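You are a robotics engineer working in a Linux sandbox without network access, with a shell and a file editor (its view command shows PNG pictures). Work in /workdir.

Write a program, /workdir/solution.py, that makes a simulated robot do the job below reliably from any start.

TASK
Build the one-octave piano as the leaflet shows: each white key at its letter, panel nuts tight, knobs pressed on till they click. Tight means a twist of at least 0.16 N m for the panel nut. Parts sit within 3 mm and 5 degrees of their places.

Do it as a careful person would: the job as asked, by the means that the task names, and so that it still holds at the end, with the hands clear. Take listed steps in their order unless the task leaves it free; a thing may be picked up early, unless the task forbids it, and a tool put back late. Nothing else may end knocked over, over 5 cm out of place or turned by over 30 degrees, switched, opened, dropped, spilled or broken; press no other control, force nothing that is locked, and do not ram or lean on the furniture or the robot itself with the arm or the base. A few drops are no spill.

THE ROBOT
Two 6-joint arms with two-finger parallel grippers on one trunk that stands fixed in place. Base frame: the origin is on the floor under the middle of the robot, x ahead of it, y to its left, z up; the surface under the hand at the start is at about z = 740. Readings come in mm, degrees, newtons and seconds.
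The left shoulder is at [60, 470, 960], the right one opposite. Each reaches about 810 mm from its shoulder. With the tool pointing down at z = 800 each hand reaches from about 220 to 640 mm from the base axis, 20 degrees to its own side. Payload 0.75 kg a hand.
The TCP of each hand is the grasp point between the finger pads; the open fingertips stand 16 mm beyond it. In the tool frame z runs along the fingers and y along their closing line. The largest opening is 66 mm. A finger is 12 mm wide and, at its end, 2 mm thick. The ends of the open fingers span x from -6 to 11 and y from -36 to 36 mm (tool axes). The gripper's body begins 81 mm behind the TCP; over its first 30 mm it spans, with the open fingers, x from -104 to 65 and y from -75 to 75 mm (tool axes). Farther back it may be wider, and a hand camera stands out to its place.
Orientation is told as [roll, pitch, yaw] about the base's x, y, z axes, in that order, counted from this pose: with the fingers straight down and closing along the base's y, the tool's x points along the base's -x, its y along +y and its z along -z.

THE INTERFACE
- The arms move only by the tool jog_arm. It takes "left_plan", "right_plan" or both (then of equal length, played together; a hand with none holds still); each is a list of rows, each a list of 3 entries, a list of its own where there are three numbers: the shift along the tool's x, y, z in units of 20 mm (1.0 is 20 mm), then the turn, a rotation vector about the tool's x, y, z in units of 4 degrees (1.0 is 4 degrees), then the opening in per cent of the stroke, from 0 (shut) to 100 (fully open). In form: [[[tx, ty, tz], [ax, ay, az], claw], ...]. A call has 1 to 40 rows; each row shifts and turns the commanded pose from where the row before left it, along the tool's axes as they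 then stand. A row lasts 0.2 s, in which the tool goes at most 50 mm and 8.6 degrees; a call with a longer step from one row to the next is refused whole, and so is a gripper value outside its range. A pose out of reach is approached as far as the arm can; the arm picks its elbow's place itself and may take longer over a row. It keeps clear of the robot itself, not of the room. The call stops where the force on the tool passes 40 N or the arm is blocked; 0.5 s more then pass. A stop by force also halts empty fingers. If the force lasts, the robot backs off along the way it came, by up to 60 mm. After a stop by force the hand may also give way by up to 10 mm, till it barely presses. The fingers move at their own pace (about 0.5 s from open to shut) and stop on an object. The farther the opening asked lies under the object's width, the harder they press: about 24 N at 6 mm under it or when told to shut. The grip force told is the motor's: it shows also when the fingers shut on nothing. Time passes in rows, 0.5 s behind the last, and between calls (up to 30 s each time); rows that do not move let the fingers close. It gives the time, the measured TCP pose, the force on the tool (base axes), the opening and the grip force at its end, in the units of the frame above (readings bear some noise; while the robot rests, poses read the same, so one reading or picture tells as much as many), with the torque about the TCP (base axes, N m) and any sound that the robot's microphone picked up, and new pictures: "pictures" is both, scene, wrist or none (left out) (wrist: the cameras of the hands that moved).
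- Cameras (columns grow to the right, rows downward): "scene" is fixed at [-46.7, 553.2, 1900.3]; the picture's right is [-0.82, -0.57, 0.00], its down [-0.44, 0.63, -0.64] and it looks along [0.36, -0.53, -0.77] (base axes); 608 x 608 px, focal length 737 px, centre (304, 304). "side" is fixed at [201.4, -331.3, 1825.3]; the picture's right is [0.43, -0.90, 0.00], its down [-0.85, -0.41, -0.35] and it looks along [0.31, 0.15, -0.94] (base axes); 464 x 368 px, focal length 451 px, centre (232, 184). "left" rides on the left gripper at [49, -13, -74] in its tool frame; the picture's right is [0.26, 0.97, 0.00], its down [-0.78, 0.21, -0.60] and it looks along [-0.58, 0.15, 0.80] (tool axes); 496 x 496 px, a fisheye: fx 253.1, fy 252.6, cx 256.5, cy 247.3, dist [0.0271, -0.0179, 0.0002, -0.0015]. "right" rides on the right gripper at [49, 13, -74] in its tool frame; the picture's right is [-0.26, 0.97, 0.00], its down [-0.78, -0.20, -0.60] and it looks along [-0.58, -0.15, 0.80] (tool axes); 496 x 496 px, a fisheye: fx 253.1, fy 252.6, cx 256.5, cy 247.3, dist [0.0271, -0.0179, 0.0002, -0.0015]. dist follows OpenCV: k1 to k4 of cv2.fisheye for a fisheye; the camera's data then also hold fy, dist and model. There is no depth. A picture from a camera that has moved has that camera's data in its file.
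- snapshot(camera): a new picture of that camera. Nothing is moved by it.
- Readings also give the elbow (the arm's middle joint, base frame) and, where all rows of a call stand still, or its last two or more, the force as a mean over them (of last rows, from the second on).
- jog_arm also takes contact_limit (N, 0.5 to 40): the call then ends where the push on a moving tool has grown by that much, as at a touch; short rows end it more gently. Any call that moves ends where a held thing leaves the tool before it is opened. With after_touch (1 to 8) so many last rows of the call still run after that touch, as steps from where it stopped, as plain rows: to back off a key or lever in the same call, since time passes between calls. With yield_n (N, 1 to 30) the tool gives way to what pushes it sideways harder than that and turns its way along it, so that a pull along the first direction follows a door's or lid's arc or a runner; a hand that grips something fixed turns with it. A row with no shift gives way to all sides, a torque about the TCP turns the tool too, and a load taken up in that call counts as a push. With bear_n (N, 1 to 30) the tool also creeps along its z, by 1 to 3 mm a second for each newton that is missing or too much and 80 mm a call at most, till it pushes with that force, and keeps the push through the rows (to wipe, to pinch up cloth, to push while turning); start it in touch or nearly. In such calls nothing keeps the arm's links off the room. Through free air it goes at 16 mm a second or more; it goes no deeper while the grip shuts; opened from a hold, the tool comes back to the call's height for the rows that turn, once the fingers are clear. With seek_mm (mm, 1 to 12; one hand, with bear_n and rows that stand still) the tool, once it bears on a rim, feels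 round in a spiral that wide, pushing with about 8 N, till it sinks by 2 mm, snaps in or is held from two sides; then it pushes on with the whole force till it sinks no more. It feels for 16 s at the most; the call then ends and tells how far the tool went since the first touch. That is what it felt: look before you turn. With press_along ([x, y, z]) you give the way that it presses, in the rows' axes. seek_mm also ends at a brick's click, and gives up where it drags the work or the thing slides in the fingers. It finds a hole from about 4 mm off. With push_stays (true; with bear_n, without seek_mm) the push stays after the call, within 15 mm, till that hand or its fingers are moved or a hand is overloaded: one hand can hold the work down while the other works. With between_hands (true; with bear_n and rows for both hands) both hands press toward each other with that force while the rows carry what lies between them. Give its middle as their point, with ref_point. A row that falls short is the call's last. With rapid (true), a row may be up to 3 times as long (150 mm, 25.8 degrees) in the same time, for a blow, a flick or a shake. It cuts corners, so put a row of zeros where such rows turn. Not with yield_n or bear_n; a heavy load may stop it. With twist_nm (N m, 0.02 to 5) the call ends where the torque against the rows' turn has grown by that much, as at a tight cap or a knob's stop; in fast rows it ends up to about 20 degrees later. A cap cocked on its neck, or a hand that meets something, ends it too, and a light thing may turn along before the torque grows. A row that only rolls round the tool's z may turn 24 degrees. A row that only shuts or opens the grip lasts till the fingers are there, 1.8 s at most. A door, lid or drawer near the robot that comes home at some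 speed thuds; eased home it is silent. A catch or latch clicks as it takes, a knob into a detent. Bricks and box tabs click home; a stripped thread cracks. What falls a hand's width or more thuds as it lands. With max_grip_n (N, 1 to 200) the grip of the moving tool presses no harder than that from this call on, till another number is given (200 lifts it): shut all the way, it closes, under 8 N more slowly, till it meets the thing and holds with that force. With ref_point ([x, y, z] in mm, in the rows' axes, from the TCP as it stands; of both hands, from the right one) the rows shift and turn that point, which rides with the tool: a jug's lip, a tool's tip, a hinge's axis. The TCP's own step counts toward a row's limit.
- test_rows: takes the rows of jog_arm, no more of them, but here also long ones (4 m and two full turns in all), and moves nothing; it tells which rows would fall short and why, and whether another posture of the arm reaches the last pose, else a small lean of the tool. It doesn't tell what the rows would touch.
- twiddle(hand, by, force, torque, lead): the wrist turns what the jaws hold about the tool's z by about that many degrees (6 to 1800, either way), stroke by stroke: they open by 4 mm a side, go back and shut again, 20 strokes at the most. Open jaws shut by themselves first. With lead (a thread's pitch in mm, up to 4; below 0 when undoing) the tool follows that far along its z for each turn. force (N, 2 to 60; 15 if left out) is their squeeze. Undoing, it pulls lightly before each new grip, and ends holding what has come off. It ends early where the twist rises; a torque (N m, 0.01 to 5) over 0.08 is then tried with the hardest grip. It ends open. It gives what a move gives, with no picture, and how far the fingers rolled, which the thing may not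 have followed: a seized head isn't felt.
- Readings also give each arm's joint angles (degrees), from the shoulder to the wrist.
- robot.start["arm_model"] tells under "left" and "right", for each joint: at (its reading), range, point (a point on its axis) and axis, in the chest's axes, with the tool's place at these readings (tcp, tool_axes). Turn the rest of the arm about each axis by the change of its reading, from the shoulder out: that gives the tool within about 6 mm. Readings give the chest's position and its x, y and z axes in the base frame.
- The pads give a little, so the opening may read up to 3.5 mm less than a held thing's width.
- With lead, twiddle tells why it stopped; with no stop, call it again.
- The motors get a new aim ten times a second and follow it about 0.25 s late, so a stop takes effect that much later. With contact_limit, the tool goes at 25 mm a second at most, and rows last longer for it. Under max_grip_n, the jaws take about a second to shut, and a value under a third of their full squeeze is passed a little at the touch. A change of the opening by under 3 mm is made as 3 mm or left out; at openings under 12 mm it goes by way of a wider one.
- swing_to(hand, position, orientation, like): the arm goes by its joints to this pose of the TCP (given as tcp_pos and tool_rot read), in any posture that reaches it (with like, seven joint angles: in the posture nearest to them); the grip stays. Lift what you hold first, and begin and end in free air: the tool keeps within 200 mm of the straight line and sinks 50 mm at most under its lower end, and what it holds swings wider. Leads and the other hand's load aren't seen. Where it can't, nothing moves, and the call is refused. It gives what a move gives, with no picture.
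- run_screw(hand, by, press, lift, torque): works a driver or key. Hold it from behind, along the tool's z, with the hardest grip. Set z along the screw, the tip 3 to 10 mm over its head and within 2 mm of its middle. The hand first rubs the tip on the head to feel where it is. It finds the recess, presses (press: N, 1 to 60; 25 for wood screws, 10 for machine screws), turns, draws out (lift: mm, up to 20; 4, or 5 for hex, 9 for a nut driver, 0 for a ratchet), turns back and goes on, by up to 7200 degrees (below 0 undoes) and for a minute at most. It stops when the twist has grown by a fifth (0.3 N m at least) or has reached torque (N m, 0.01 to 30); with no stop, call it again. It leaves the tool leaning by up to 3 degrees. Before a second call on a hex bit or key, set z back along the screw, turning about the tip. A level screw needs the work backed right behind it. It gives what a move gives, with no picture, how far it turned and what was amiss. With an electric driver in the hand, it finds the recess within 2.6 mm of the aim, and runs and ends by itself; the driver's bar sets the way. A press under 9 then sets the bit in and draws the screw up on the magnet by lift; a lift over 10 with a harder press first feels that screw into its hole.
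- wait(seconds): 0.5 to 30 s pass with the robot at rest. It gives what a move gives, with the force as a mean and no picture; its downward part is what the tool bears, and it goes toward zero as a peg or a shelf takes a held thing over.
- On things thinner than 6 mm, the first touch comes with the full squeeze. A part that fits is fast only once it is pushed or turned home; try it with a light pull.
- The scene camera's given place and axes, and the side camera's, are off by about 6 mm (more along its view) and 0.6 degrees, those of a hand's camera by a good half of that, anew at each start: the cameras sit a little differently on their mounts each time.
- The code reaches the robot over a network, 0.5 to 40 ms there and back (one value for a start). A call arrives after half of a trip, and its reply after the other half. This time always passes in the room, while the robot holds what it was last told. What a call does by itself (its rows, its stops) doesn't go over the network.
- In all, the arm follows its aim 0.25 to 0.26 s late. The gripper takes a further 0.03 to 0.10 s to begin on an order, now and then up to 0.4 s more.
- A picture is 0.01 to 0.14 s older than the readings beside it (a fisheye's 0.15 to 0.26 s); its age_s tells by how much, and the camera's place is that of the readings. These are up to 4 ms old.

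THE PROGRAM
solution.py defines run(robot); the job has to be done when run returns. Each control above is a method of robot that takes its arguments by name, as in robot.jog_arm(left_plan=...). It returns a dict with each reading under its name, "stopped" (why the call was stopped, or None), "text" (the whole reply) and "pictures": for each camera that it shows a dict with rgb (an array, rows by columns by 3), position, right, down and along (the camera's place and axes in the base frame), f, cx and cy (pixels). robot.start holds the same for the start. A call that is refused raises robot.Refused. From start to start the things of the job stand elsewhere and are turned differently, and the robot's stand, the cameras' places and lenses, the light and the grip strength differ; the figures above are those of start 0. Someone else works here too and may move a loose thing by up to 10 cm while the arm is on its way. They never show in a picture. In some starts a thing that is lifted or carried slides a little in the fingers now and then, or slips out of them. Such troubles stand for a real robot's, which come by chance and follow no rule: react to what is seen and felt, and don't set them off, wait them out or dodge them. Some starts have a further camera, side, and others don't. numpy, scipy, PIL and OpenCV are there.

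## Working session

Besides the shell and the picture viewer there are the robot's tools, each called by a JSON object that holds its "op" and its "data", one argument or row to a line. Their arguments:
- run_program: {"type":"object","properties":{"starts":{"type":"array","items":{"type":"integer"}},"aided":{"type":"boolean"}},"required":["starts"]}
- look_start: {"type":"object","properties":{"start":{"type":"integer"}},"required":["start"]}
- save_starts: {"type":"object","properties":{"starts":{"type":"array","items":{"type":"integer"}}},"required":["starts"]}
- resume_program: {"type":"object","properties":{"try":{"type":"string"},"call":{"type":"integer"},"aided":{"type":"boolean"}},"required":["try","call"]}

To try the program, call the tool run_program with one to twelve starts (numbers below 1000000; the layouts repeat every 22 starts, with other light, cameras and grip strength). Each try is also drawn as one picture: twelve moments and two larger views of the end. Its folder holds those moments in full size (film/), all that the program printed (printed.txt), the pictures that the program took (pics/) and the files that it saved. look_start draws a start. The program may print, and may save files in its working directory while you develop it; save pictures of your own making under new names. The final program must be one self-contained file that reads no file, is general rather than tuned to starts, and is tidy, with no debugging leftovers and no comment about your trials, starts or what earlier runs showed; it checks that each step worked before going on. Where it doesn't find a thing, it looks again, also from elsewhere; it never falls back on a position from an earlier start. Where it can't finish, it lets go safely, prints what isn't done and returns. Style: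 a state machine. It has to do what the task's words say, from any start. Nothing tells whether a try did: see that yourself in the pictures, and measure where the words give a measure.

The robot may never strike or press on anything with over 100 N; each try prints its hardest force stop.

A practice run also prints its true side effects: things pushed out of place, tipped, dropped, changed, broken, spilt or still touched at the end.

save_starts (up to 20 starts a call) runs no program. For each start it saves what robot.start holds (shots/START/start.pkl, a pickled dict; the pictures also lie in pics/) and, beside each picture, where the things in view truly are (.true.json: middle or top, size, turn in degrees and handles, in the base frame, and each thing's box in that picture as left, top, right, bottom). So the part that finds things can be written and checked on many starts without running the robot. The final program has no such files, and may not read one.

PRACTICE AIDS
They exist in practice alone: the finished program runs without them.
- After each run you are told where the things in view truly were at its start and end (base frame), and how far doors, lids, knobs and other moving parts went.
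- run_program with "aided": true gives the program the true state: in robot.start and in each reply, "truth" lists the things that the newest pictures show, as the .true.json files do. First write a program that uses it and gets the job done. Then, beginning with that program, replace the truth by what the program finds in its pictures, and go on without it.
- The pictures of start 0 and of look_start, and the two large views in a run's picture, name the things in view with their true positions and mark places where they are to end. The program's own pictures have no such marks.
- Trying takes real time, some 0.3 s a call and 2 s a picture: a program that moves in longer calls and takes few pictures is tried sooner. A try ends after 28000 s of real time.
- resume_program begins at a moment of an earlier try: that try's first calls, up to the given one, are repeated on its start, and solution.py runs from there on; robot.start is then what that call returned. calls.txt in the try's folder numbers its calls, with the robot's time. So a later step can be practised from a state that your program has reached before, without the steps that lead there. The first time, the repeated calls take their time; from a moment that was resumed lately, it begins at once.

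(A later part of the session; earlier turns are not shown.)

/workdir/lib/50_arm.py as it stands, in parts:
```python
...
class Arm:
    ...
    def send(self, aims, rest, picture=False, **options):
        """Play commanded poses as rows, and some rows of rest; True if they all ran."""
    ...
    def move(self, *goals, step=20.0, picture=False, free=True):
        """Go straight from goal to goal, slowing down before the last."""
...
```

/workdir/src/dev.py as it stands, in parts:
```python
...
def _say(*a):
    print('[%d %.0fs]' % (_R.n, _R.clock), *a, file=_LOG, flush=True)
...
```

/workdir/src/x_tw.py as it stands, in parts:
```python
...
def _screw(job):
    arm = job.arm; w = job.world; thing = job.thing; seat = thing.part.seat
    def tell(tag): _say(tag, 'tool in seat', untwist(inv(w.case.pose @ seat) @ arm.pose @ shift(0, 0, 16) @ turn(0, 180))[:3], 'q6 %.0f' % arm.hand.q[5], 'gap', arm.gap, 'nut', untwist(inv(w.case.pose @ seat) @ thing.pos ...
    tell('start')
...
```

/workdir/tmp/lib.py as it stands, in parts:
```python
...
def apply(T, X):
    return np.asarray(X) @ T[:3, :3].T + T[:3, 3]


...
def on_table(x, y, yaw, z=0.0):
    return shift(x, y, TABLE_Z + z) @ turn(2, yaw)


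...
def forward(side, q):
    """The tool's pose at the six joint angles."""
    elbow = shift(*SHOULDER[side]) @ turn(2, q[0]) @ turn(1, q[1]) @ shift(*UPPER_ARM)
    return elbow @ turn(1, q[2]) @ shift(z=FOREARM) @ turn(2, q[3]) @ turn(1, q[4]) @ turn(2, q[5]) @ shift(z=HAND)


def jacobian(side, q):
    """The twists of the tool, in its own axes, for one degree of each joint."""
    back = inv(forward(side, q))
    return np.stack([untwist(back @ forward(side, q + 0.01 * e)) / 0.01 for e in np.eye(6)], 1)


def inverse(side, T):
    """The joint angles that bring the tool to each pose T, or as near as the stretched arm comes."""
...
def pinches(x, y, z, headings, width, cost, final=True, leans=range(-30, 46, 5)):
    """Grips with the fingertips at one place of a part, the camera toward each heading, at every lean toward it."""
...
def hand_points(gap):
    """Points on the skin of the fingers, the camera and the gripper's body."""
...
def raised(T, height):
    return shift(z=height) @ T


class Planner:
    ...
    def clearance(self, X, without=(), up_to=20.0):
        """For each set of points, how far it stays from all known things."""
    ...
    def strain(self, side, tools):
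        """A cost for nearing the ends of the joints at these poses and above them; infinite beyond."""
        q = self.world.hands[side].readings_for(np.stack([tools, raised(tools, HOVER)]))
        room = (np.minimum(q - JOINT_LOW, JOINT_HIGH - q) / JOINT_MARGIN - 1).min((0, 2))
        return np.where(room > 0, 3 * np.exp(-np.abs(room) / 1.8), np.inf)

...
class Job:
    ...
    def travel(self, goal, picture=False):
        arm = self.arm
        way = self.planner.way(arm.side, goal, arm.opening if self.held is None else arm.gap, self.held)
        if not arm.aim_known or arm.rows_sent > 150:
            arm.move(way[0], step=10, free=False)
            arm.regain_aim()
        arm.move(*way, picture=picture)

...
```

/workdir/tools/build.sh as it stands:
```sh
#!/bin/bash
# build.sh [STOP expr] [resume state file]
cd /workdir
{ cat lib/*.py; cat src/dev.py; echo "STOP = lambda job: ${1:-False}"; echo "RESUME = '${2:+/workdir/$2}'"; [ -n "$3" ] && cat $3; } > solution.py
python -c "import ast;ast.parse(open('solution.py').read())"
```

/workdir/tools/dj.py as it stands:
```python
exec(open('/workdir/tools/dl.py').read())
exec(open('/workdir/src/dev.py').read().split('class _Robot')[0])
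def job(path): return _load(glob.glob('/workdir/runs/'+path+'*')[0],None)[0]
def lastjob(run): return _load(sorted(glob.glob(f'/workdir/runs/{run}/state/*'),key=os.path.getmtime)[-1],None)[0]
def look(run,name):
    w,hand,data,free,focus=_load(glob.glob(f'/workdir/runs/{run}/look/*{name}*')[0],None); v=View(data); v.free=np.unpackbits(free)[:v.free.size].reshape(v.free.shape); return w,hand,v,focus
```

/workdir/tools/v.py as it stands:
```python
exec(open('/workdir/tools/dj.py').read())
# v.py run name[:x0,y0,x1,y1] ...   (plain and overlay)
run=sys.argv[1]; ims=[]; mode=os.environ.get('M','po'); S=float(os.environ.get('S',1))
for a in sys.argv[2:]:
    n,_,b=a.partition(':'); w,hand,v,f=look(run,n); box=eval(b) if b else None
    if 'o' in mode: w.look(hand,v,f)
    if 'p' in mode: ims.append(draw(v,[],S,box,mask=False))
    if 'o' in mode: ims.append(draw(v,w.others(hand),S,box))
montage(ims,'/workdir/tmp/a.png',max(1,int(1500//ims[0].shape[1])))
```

```bash
cd /workdir; grep -v "in hand\|look 0" runs/023_start7/log.txt | sed -e 's/  */ /g' -e 's/right_//g' -e 's/tool in seat//' | cut -c1-230 | grep -v "CALL jog_arm {'pictures': 'none', 'twist_nm': 0.2}.*grip_force: [0-9.]*$"
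```

```text
[69 0s] PICK right nut right tip [0. 3.7 4. ] lean -0 head 90 span 23 open 35 
[76 184s] FIT right nut 
[78 191s] h 23.0 [ 1.42 -1.35 -3.59] [-7.5 -3. 0. ] 21.0
[79 192s] h 18.0 [ 0.11 -1.06 -1.13] [-8.1 -1.6 0.3] 21.0
[80 193s] h 13.0 [ 0.13 -0.37 -0.95] [-8.3 -2. 0.1] 21.0
[81 194s] h 9.0 [0.1 0.6 1.62] [-3.9 -0.7 0.7] 21.0
[81 194s] SCREW right nut 
[81 194s] start  [-0.12 0.49 13.91] q6 58 gap 21.0 nut [ 0.1 0.6 10.62] F [-3.9, -0.7, 0.7] [-0.06, 0.16, 0.03] case [ 517.38 -232.32] -86.7
[82 196s] pressed  [ 0.1 -0.25 9.73] q6 58 gap 21.0 nut [ 0.36 -0.16 6.47] F [3.6, 0.8, 8.8] [-0.14, 0.24, 0.01] case [ 517.39 -232.34] -86.7
[83 198s] CALL jog_arm {'pictures': 'none'} ft_torque: [-0.07, 0.03, 0.0] | finger_gap: 0.0 | grip_force: 25.6 | right joints allow a turn about the tool's z of: [240.0, -100.0] | stopped in row 7 (right hand): the held thing left
[83 198s] back  [14.03 -0.52 7.35] q6 -68 gap 0.0 nut [13.67 -0.37 4.11] F [1.5, 0.3, 1.0] [-0.07, 0.03, 0.0] case [ 517.39 -232.34] -86.7
[84 204s] CALL jog_arm {'pictures': 'none', 'twist_nm': 0.2} ft_torque: [0.04, -0.09, -0.03] | finger_gap: 0.0 | grip_force: 25.8 | right joints allow a turn about the tool's z of: [40.0, -300.0]
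[84 204s] stroke  [14.71 -1.14 7.53] q6 130 gap 0.0 nut [14.89 -1.5 4.29] F [-5.0, -1.5, -0.1] [0.04, -0.09, -0.03] case [ 517.39 -232.34] -86.7
[86 209s] open  [ 31.39 -16.95 7.24] q6 -130 gap 31.8 nut [15. -1.52 4.15] F [-1.9, -2.8, -1.1] [0.05, -0.03, -0.07] case [ 524.91 -234.03] -82.3
[87 211s] centred  [16.72 2.55 8.75] q6 -126 gap 32.0 nut [15. -1.52 4.15] F [-4.6, -4.5, 0.4] [-0.06, -0.09, -0.08] case [ 524.91 -234.03] -82.3
[89 219s] CALL jog_arm {'pictures': 'none', 'twist_nm': 0.2} ft_torque: [-0.21, 0.2, 0.06] | finger_gap: 19.2 | grip_force: 33.2 | right joints allow a turn about the tool's z of: [40.0, -300.0]
[89 219s] stroke  [-2.99 2.98 8.26] q6 130 gap 19.2 nut [-2.1 13.12 3.65] F [6.4, 1.3, 1.5] [-0.21, 0.2, 0.06] case [ 524.91 -234.03] -82.3
[91 224s] open  [-1.37 0.63 7.3 ] q6 -130 gap 32.2 nut [-2.19 13.2 3.61] F [-2.2, -1.7, 0.9] [0.06, 0.01, -0.03] case [ 524.65 -234.84] -82.0
[92 226s] centred  [-1.37 0.52 7.1 ] q6 -130 gap 32.2 nut [-2.19 13.2 3.61] F [4.7, 1.1, -0.6] [-0.01, -0.09, -0.03] case [ 524.65 -234.84] -82.0
[94 235s] CALL jog_arm {'pictures': 'none', 'twist_nm': 0.2} ft_torque: [-0.03, 0.08, 0.03] | finger_gap: 20.8 | grip_force: 33.4 | right joints allow a turn about the tool's z of: [40.0, -300.0]
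[94 235s] stroke  [ 3.88 -1.49 6.46] q6 129 gap 20.8 nut [-8.33 -7.86 3.1 ] F [4.3, -0.6, 0.5] [-0.03, 0.08, 0.03] case [ 524.65 -234.84] -82.0
[96 240s] open  [-0.66 -1.01 6.89] q6 -130 gap 31.8 nut [-8.89 -7.36 3.02] F [1.0, 0.4, -0.9] [0.04, 0.02, -0.01] case [ 524.76 -235.8 ] -82.2
[97 241s] centred  [-0.6 -1.7 5.41] q6 -130 gap 31.8 nut [-8.89 -7.36 3.02] F [8.5, 2.4, -1.1] [-0.06, 0.1, 0.02] case [ 524.76 -235.8 ] -82.2
[99 250s] CALL jog_arm {'pictures': 'none', 'twist_nm': 0.2} ft_torque: [-0.09, 0.1, 0.01] | finger_gap: 21.0 | grip_force: 32.7 | right joints allow a turn about the tool's z of: [40.0, -300.0]
[99 250s] stroke  [ 4. -3.32 5.17] q6 129 gap 21.0 nut [ 11.09 -11.36 2.9 ] F [2.3, -1.0, 0.9] [-0.09, 0.1, 0.01] case [ 524.76 -235.8 ] -82.2
[101 255s] open  [-0.61 -1.33 7.04] q6 -129 gap 32.0 nut [ 10.97 -11.14 2.81] F [-1.4, -0.3, -1.3] [0.04, -0.12, -0.02] case [ 524.46 -236.26] -82.3
[102 256s] centred  [-1.43 0.68 5.66] q6 -129 gap 32.0 nut [ 10.97 -11.14 2.81] F [-7.4, -2.3, -0.4] [0.0, -0.08, 0.03] case [ 524.46 -236.26] -82.3
[104 266s] CALL jog_arm {'pictures': 'none', 'twist_nm': 0.2} ft_torque: [0.0, -0.11, 0.02] | finger_gap: 21.0 | grip_force: 33.0 | right joints allow a turn about the tool's z of: [40.0, -300.0]
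[104 266s] stroke  [0.77 0.37 5.19] q6 129 gap 21.0 nut [10.29 12.71 2.52] F [-5.6, -2.6, 0.7] [0.0, -0.11, 0.02] case [ 524.46 -236.26] -82.3
[106 271s] open  [-2.04 0.57 5.19] q6 -129 gap 32.0 nut [10.04 12.44 2.46] F [-0.8, -0.7, 0.7] [0.07, -0.07, -0.02] case [ 524.96 -236.85] -82.2
[107 272s] centred  [-1.17 0.05 5.77] q6 -129 gap 32.0 nut [10.04 12.44 2.46] F [-1.1, -0.7, -0.4] [-0.04, -0.04, -0.03] case [ 524.96 -236.85] -82.2
[109 281s] CALL jog_arm {'pictures': 'none', 'twist_nm': 0.2} ft_torque: [-0.05, -0.24, 0.01] | finger_gap: 20.8 | grip_force: 33.1 | right joints allow a turn about the tool's z of: [40.0, -300.0]
[109 281s] stroke  [ 1.11 -0.48 5.23] q6 129 gap 20.8 nut [-13.72 7.31 2.32] F [-4.5, -1.6, -0.4] [-0.05, -0.24, 0.01] case [ 524.96 -236.85] -82.2
[111 286s] open  [0.44 0.46 6.49] q6 -130 gap 31.8 nut [-13.84 7.4 2.25] F [0.7, -0.4, -1.1] [-0.01, 0.13, 0.03] case [ 525.14 -237.22] -82.3
[112 287s] centred  [-2.36 -1.67 3.87] q6 -129 gap 31.8 nut [-13.84 7.4 2.25] F [9.3, 3.0, 0.0] [-0.01, 0.12, 0.0] case [ 525.14 -237.22] -82.3
[114 296s] CALL jog_arm {'pictures': 'none', 'twist_nm': 0.2} ft_torque: [0.08, -0.03, 0.04] | finger_gap: 21.2 | grip_force: 33.4 | right joints allow a turn about the tool's z of: [40.0, -300.0]
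[114 296s] stroke  [ 2.46 -2.96 3.52] q6 129 gap 21.2 nut [ -4.23 -16.53 1.97] F [0.5, -0.5, -0.5] [0.08, -0.03, 0.04] case [ 525.14 -237.22] -82.3
[116 301s] open  [-3.85 -1.82 4.69] q6 -130 gap 32.2 nut [ -4.21 -16.25 1.79] F [4.6, 1.3, -1.2] [-0.04, 0.06, -0.03] case [ 524.86 -237.53] -82.5
[117 302s] centred  [ 0.78 -1.08 4.81] q6 -130 gap 32.2 nut [ -4.21 -16.25 1.79] F [-8.2, -1.5, 0.0] [0.02, -0.02, 0.04] case [ 524.86 -237.53] -82.5
[119 312s] CALL jog_arm {'pictures': 'none', 'twist_nm': 0.2} ft_torque: [-0.14, 0.13, 0.04] | finger_gap: 20.8 | grip_force: 32.3 | right joints allow a turn about the tool's z of: [40.0, -300.0]
[119 312s] stroke  [-1.28 0.6 5.19] q6 129 gap 20.8 nut [14.99 -1.23 1.16] F [1.9, 0.8, 2.8] [-0.14, 0.13, 0.04] case [ 524.86 -237.53] -82.5
[121 317s] open  [ 1.34 -0.59 4.81] q6 -130 gap 31.8 nut [14.87 -1.54 1.06] F [-4.1, -0.6, -0.1] [-0.01, 0.0, -0.01] case [ 525.13 -237.69] -82.3
[122 318s] centred  [-2.49 -1.36 4.39] q6 -129 gap 31.8 nut [14.87 -1.54 1.06] F [5.6, 1.9, -1.3] [-0.03, -0.01, 0.03] case [ 525.13 -237.69] -82.3
[124 327s] CALL jog_arm {'pictures': 'none', 'twist_nm': 0.2} ft_torque: [0.04, 0.06, 0.01] | finger_gap: 21.0 | grip_force: 33.0 | right joints allow a turn about the tool's z of: [40.0, -300.0]
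[124 327s] stroke  [ 1.63 -1.74 3.79] q6 129 gap 21.0 nut [-1.56 14.49 0.24] F [5.4, -0.2, 0.6] [0.04, 0.06, 0.01] case [ 525.13 -237.69] -82.3
[126 332s] open  [-4.32 -1.63 4.15] q6 -130 gap 32.0 nut [-1.61 14.52 -0. ] F [1.3, 0.5, -2.0] [0.02, -0.15, -0.05] case [ 525.25 -238.05] -82.4
[127 333s] centred  [ 0.06 -1. 4.33] q6 -130 gap 32.0 nut [-1.61 14.52 -0. ] F [-5.3, -1.9, 1.2] [0.03, 0.14, -0.03] case [ 525.25 -238.05] -82.4
[129 339s] CALL jog_arm {'pictures': 'none', 'twist_nm': 0.2} ft_torque: [0.01, -0.09, -0.25] | finger_gap: 20.8 | grip_force: 32.7 | right joints allow a turn about the tool's z of: [210.0, -130.0] | stopped in row 13 (right hand
[129 339s] stroke  [-0.28 -0.41 4.52] q6 -38 gap 20.8 nut [14.97 0.88 0.11] F [-1.5, -0.3, 1.4] [0.01, -0.09, -0.25] case [ 525.25 -238.05] -82.4
[130 340s] rest  [-0.13 -0.48 4.27] q6 -39 gap 20.5 nut [15.1 0.95 -0.23] F [-0.7, -0.4, 0.8] [-0.15, -0.15, -0.12] case [ 525.24 -238.02] -82.4
[131 341s] more  [-0.13 -0.48 4.27] q6 -39 gap 20.5 nut [15.1 0.98 -0.23] F [1.4, -0.1, 0.9] [0.01, 0.03, 0.12] case [ 525.24 -238.02] -82.4
[132 342s] more  [-0.02 -0.51 4.28] q6 -38 gap 20.8 nut [15.23 0.6 -0.21] F [2.5, 0.1, 3.1] [0.02, 0.08, 0.26] case [ 525.24 -238.02] -82.4
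[133 344s] more  [-0.06 -0.6 4.29] q6 -36 gap 20.8 nut [15.21 0.03 -0.21] F [2.0, -0.2, 1.9] [0.02, 0.13, 0.29] case [ 525.24 -238.02] -82.4
[134 345s] more  [ 0.03 -0.62 4.31] q6 -34 gap 20.8 nut [15.32 -0.5 -0.19] F [3.3, -0.1, 2.2] [-0.01, 0.1, 0.29] case [ 525.24 -238.02] -82.4
[135 346s] more  [ 0.12 -0.73 4.33] q6 -32 gap 20.8 nut [15.42 -1.11 -0.14] F [2.5, -0.7, 2.2] [-0.01, 0.05, 0.32] case [ 525.24 -238.02] -82.4
[136 347s] more  [ 0.22 -0.75 4.34] q6 -30 gap 20.8 nut [15.49 -1.7 -0.13] F [2.7, 0.7, 2.7] [0.07, 0.1, 0.36] case [ 525.24 -238.02] -82.4
[137 348s] more  [ 0.3 -0.88 4.35] q6 -28 gap 20.8 nut [15.54 -2.25 -0.12] F [3.0, 0.0, 2.6] [0.05, 0.09, 0.35] case [ 525.24 -238.02] -82.4
[138 349s] more  [ 0.37 -1.01 4.36] q6 -26 gap 20.8 nut [15.54 -2.99 -0.11] F [-4.2, -2.2, 1.9] [-0.01, -0.16, 0.31] case [ 525.24 -238.02] -82.4
[139 351s] end  [ 1. -0.58 4.35] q6 -24 gap 33.8 nut [16.17 -3.12 -0.17] F [-3.7, -1.0, 0.6] [-0.04, -0.05, -0.04] case [ 525.21 -237.92] -82.3
[140 353s] PULL yellow knob tip [107.5 -68. 15. ] from [ 525.21 -237.92] -82 to [ 511.36 -234.81] -87
[153 376s] PICK yellow knob right tip [1.85 3.2 4. ] lean -0 head 60 span 19 open 31 
[160 394s] FIT yellow knob 
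[162 402s] h 23.0 [ 1.21 -2.12 -5.44] [ 8.3 3.3 -1. ] 17.0
[163 403s] h 18.0 [ 1.27 -1.43 -2.34] [-9.5 -5.5 0.2] 17.0
[164 405s] h 13.0 [ 0.39 -0.86 -1.67] [-8.9 -3.9 0.1] 17.0
[165 406s] h 9.0 [-0.14 -0.48 0.61] [-1.5 -1. 2.3] 17.0
[165 406s] PRESS yellow knob 
[165 406s] start  [ 0.13 -1.55 14.1 0.05 -0.39] gap 17.0 knob [-0.14 -0.48 9.61] F [-1.5, -1.0, 2.3] [-0.07, 0.1, -0.04] case [ 514.41 -235.22] -87.5
[166 407s] h 7.8 [-0.29 0.26 0.88] [-8.6 -4.2 1.2] 17.0
[167 408s] h 6.5 [ 0.18 0.34 -1.87] [-7.4 -3.4 0.5] 17.0
[168 408s] h 5.2 [-0.18 1.26 2.89] [7.1 2.7 4.8] 17.0
[169 410s] h 4.0 [-0.12 0.89 3.76] [9.3 3.3 0. ] 17.0
[169 410s] sockets [8.53]
[169 410s] eased  [ 0.15 -0.07 13.02 -0.1 -0.17] gap 17.0 knob [-0.14 1. 8.53] F [9.3, 3.3, 0.0] [-0.04, 0.1, 0.04] case [ 514.48 -235.21] -87.5
[170 413s] CALL jog_arm {'pictures': 'wrist', 'bear_n': 5} mean force: [-0.18, -0.56, 4.74] | ft_torque: [-0.08, 0.05, 0.02] | finger_gap: 17.0 | grip_force: 33.5 | right joints allow a turn about the tool's z of: [160.0, -180.0]
[170 413s] bear 5  [ 0.04 -0.11 5.22 0.29 0.17] gap 17.0 knob [-0.24 1. 0.74] F [-2.5, -2.0, 9.4] [-0.08, 0.05, 0.02] case [ 514.74 -235.33] -87.4
[171 416s] CALL jog_arm {'pictures': 'wrist', 'bear_n': 10} mean force: [-2.19, -1.73, 11.35] | ft_torque: [-0.09, 0.15, 0.0] | finger_gap: 17.0 | grip_force: 32.9 | right joints allow a turn about the tool's z of: [160.0, -180.0]
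[171 416s] bear 10  [ 0.06 -0.07 5.11 0.33 0.23] gap 17.0 knob [-0.22 1.05 0.63] F [-3.4, -2.1, 11.2] [-0.09, 0.15, 0.0] case [ 514.82 -235.28] -87.4
[172 419s] CALL jog_arm {'pictures': 'wrist', 'bear_n': 15} mean force: [-3.82, -3.03, 15.09] | ft_torque: [-0.12, 0.24, -0.01] | finger_gap: 17.0 | grip_force: 33.3 | right joints allow a turn about the tool's z of: [160.0, -180.
[172 419s] bear 15  [0.03 0.82 4.62 0.78 0.87] gap 17.0 knob [-0.27 1.99 0.16] F [-5.0, -3.5, 15.6] [-0.12, 0.24, -0.01] case [ 516.71 -235.16] -87.3
[173 422s] CALL jog_arm {'pictures': 'wrist', 'bear_n': 20} mean force: [-2.69, -2.77, 19.06] | ft_torque: [-0.05, 0.21, 0.02] | finger_gap: 17.0 | grip_force: 33.1 | right joints allow a turn about the tool's z of: [160.0, -180.0
[173 422s] bear 20  [0.45 2.84 3.06 1.61 1.92] gap 17.0 knob [ 0.13 4.1 -1.38] F [-4.8, -3.8, 20.9] [-0.05, 0.21, 0.02] case [ 518.18 -234.89] -87.1
[174 425s] CALL jog_arm {'pictures': 'wrist', 'bear_n': 25} mean force: [-8.13, -5.42, 24.12] | ft_torque: [0.0, 0.32, -0.03] | finger_gap: 17.0 | grip_force: 33.2 | right joints allow a turn about the tool's z of: [160.0, -180.0]
[174 425s] bear 25  [0.51 5.17 2.07 2.22 2.73] gap 17.0 knob [ 0.18 6.5 -2.33] F [-11.4, -6.4, 25.6] [0.0, 0.32, -0.03] case [ 519.52 -234.89] -86.7
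[175 427s] CALL jog_arm {'pictures': 'none'} mean force: [-11.39, -7.26, 28.23] | ft_torque: [0.08, -0.03, 0.03] | finger_gap: 28.0 | grip_force: 0.1 | right joints allow a turn about the tool's z of: [160.0, -180.0] | stops so fa
[177 429s] end  [ 3.22 5.19 12.59 2.09 2.56] gap 28.0 knob [ 0.18 6.5 -2.33] F [0.9, 0.9, -2.3] [0.05, -0.07, -0.03] case [ 519.52 -234.89] -86.7
[177 429s] end; real 265 s, cpu 11 s
```

```bash
cd /workdir; grep "CALL" runs/023_start7/log.txt | sed -e 's/.*grip_force: [0-9.]* *//' -e "s/| right joints allow a turn about the tool's z of: [^|]*//" | cat -n | grep -v '^ *[0-9]*\s*$'; ls runs/023_start7/look | tail -12 | tr '\n' ' '; M=po S=2.4 python tools/v.py 023_start7 0163_:150,100,350,300 0170_:150,100,350,300 0177_:150,100,350,300
```

```text
     1	| stopped in row 7 (right hand): the held thing left the tool; the commanded pose is now the measured one
    11	| stopped in row 13 (right hand): the torque grew by the amount asked; the commanded pose is now the measured one
    15	| heard: snap
    17	| stops so far: 1, the hardest at 40 N | stopped in row 1 (right hand): the force on the tool passed its limit at 40 N (the readings are from after the stop); the commanded pose is now the measured one
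0143_039.pkl 0153_040.pkl 0154_041.pkl 0161_042.pkl 0163_043.pkl 0169_044.pkl 0170_045.pkl 0171_046.pkl 0172_047.pkl 0173_048.pkl 0174_049.pkl 0177_050.pkl 
```

View /workdir/tmp/a.png

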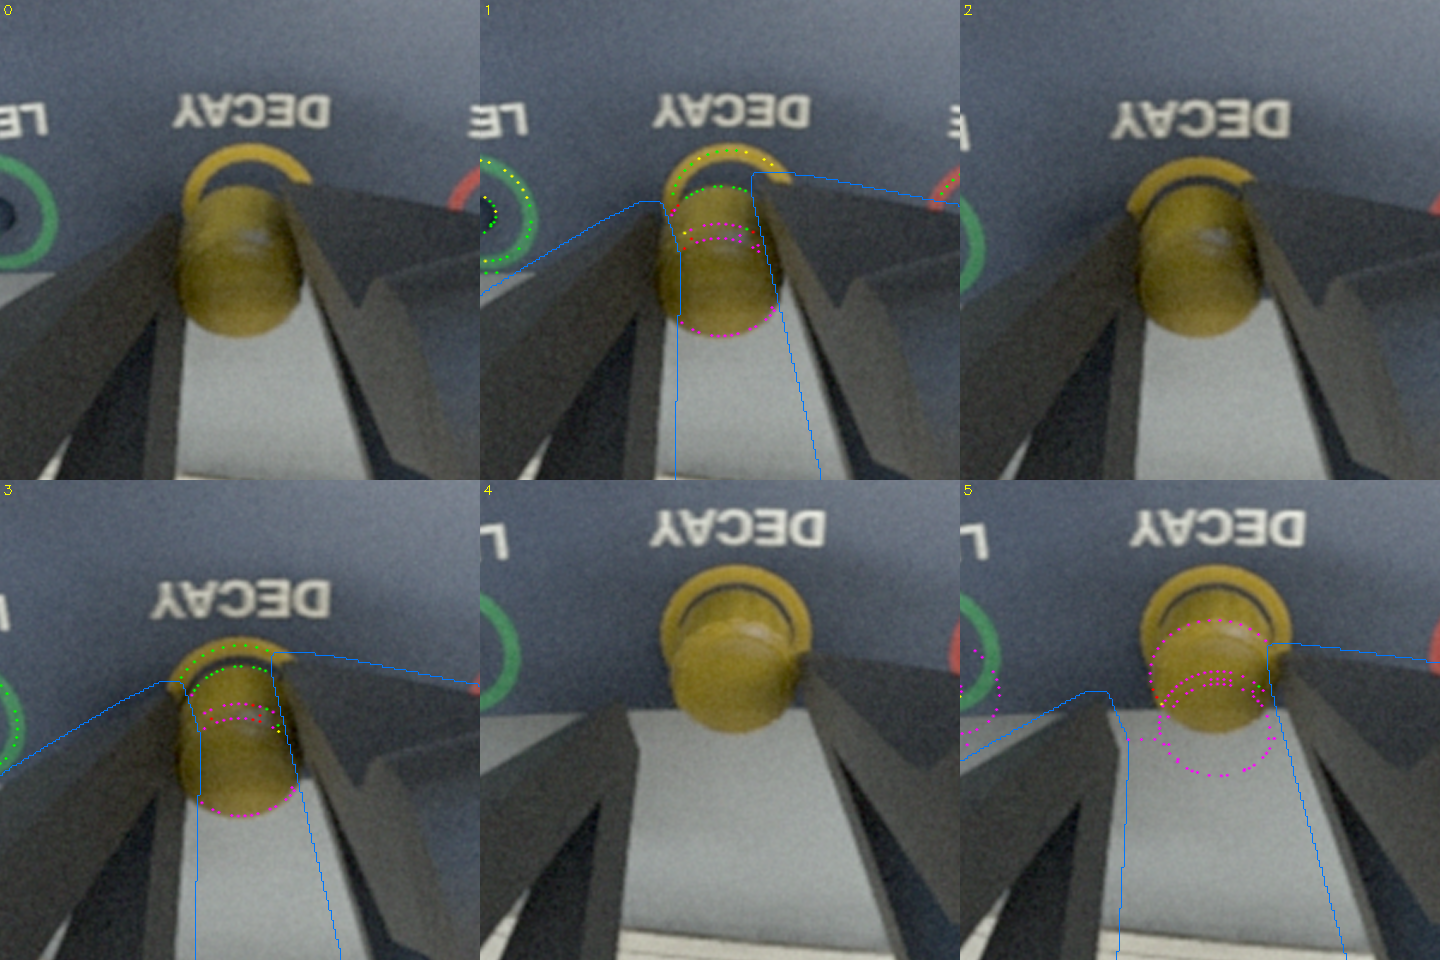

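```bash
cd /workdir; cat > src/x_k.py <<'EOF'
def PREPARE(job):
    w, P, arm = job.world, job.planner, job.arm; rng = np.random.default_rng(0); D = []
    for xy in ((430, -520), (570, -120)):
        g = pinches(0, 0, 0, [0], 0, 0, leans=[0])[0]
        spots = [on_table(xy[0] + dx, xy[1] + dy, 0) for dx in range(-60, 61, 15) for dy in range(-60, 61, 15)]
        spot = max(spots, key=lambda T: P.clearance(apply(T @ g.tool, hand_points(20))[None], up_to=40)[0] + 100 * np.isfinite(P.strain('right', (T @ g.tool)[None])[0]))
        arm.opening = 0; job.travel(raised(spot @ g.tool, 15)); arm.move(raised(spot @ g.tool, -3), step=4, free=False); q0 = arm.hand.q.copy()
        J = jacobian('right', q0); Jp = forward('right', q0)[:3, :3] @ J[:3] / np.radians(1) / 1000
        for F in [(0, 0, -f) for f in (4, 8, 12, 16, 20)] + [(3, 0, -18), (-3, 2, -18), (0, -3, -18), (0, 0, -12), (0, 0, -5), (0, 0, 0)]:
            dq = Jp.T @ F / np.array([1.7, 1.7, 1.7, 1, 1, 1])
            ok = arm.send([forward('right', q0 + arm.sag + dq)], 3); r = arm.reply
            D.append((inverse('right', arm.aim), arm.hand.q, r['right_contact_force'], r['right_ft_torque'], r.get('right_mean force')))
            _say(F, dq, arm.hand.q - q0, r['right_mean force'], r['right_ft_torque'])
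            if not ok: break
        arm.move(raised(arm.pose, 20), step=5, free=False)
    _pickle.dump(D, open('k.pkl', 'wb')); job.state = None
EOF
tools/build.sh "False" runs/018_start7/state/0069_CHOOSE.pkl src/x_k.py
```

```text
(no output)
```

{"op": "resume_program", "data": {
  "try": "018_start7",
  "call": 69,
  "aided": true
}}

```text
start 7: the program crashed; ended at 184 s after 7 calls; force stops 1, the hardest at 42 N; side effects: none; picture: runs/024_start7/film.png
truly, at the start (base frame, mm): piano case middle [591.0, -201.0, 773.0], turned -90.0 degrees; contact board middle [401.0, -196.0, 745.0], turned -84.0 degrees; white piano key middle [538.0, -417.0, 752.0], turned -91.0 degrees; white piano key middle [404.0, -12.0, 752.0], turned -92.0 degrees; white piano key middle [496.0, 108.0, 752.0], turned -100.0 degrees; white piano key middle [606.0, -361.0, 752.0], turned -93.0 degrees; white piano key middle [358.0, -414.0, 752.0], turned -96.0 degrees; white piano key middle [638.0, 198.0, 752.0], turned -10.0 degrees; white piano key middle [367.0, -346.0, 752.0], turned -74.0 degrees; wide piano key middle [572.0, -23.0, 752.0], turned -71.0 degrees; black piano key middle [584.0, 54.0, 752.0], turned -83.0 degrees; black piano key middle [352.0, 44.0, 752.0], turned -105.0 degrees; black piano key middle [532.0, -475.0, 752.0], turned 72.0 degrees; black piano key middle [482.0, 221.0, 752.0], turned 6.0 degrees; black piano key middle [502.0, -569.0, 752.0], turned -109.0 degrees; top panel middle [322.0, -174.0, 758.0], turned -90.0 degrees
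truly, at the end (base frame, mm): piano case middle [519.0, -221.0, 773.0], turned -85.0 degrees; contact board middle [401.0, -196.0, 745.0], turned -84.0 degrees; white piano key middle [538.0, -417.0, 752.0], turned -91.0 degrees; white piano key middle [404.0, -12.0, 752.0], turned -92.0 degrees; white piano key middle [496.0, 108.0, 752.0], turned -100.0 degrees; white piano key middle [606.0, -361.0, 752.0], turned -93.0 degrees; white piano key middle [358.0, -414.0, 752.0], turned -96.0 degrees; white piano key middle [638.0, 198.0, 752.0], turned -10.0 degrees; white piano key middle [367.0, -346.0, 752.0], turned -74.0 degrees; wide piano key middle [572.0, -23.0, 752.0], turned -71.0 degrees; black piano key middle [584.0, 54.0, 752.0], turned -83.0 degrees; black piano key middle [352.0, 44.0, 752.0], turned -105.0 degrees; black piano key middle [532.0, -475.0, 752.0], turned 72.0 degrees; black piano key middle [482.0, 221.0, 752.0], turned 6.0 degrees; black piano key middle [502.0, -569.0, 752.0], turned -109.0 degrees; top panel middle [571.0, -216.0, 790.0], turned -85.0 degrees
Traceback (most recent call last):
  File "solution.py", line 1790, in run
    if 'PREPARE' in globals(): PREPARE(_J)
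                               ~~~~~~~^^^^
  File "solution.py", line 1820, in PREPARE
    _say(F, dq, arm.hand.q - q0, r['right_mean force'], r['right_ft_torque'])
                                 ~^^^^^^^^^^^^^^^^^^^^
KeyError: 'right_mean force'
```

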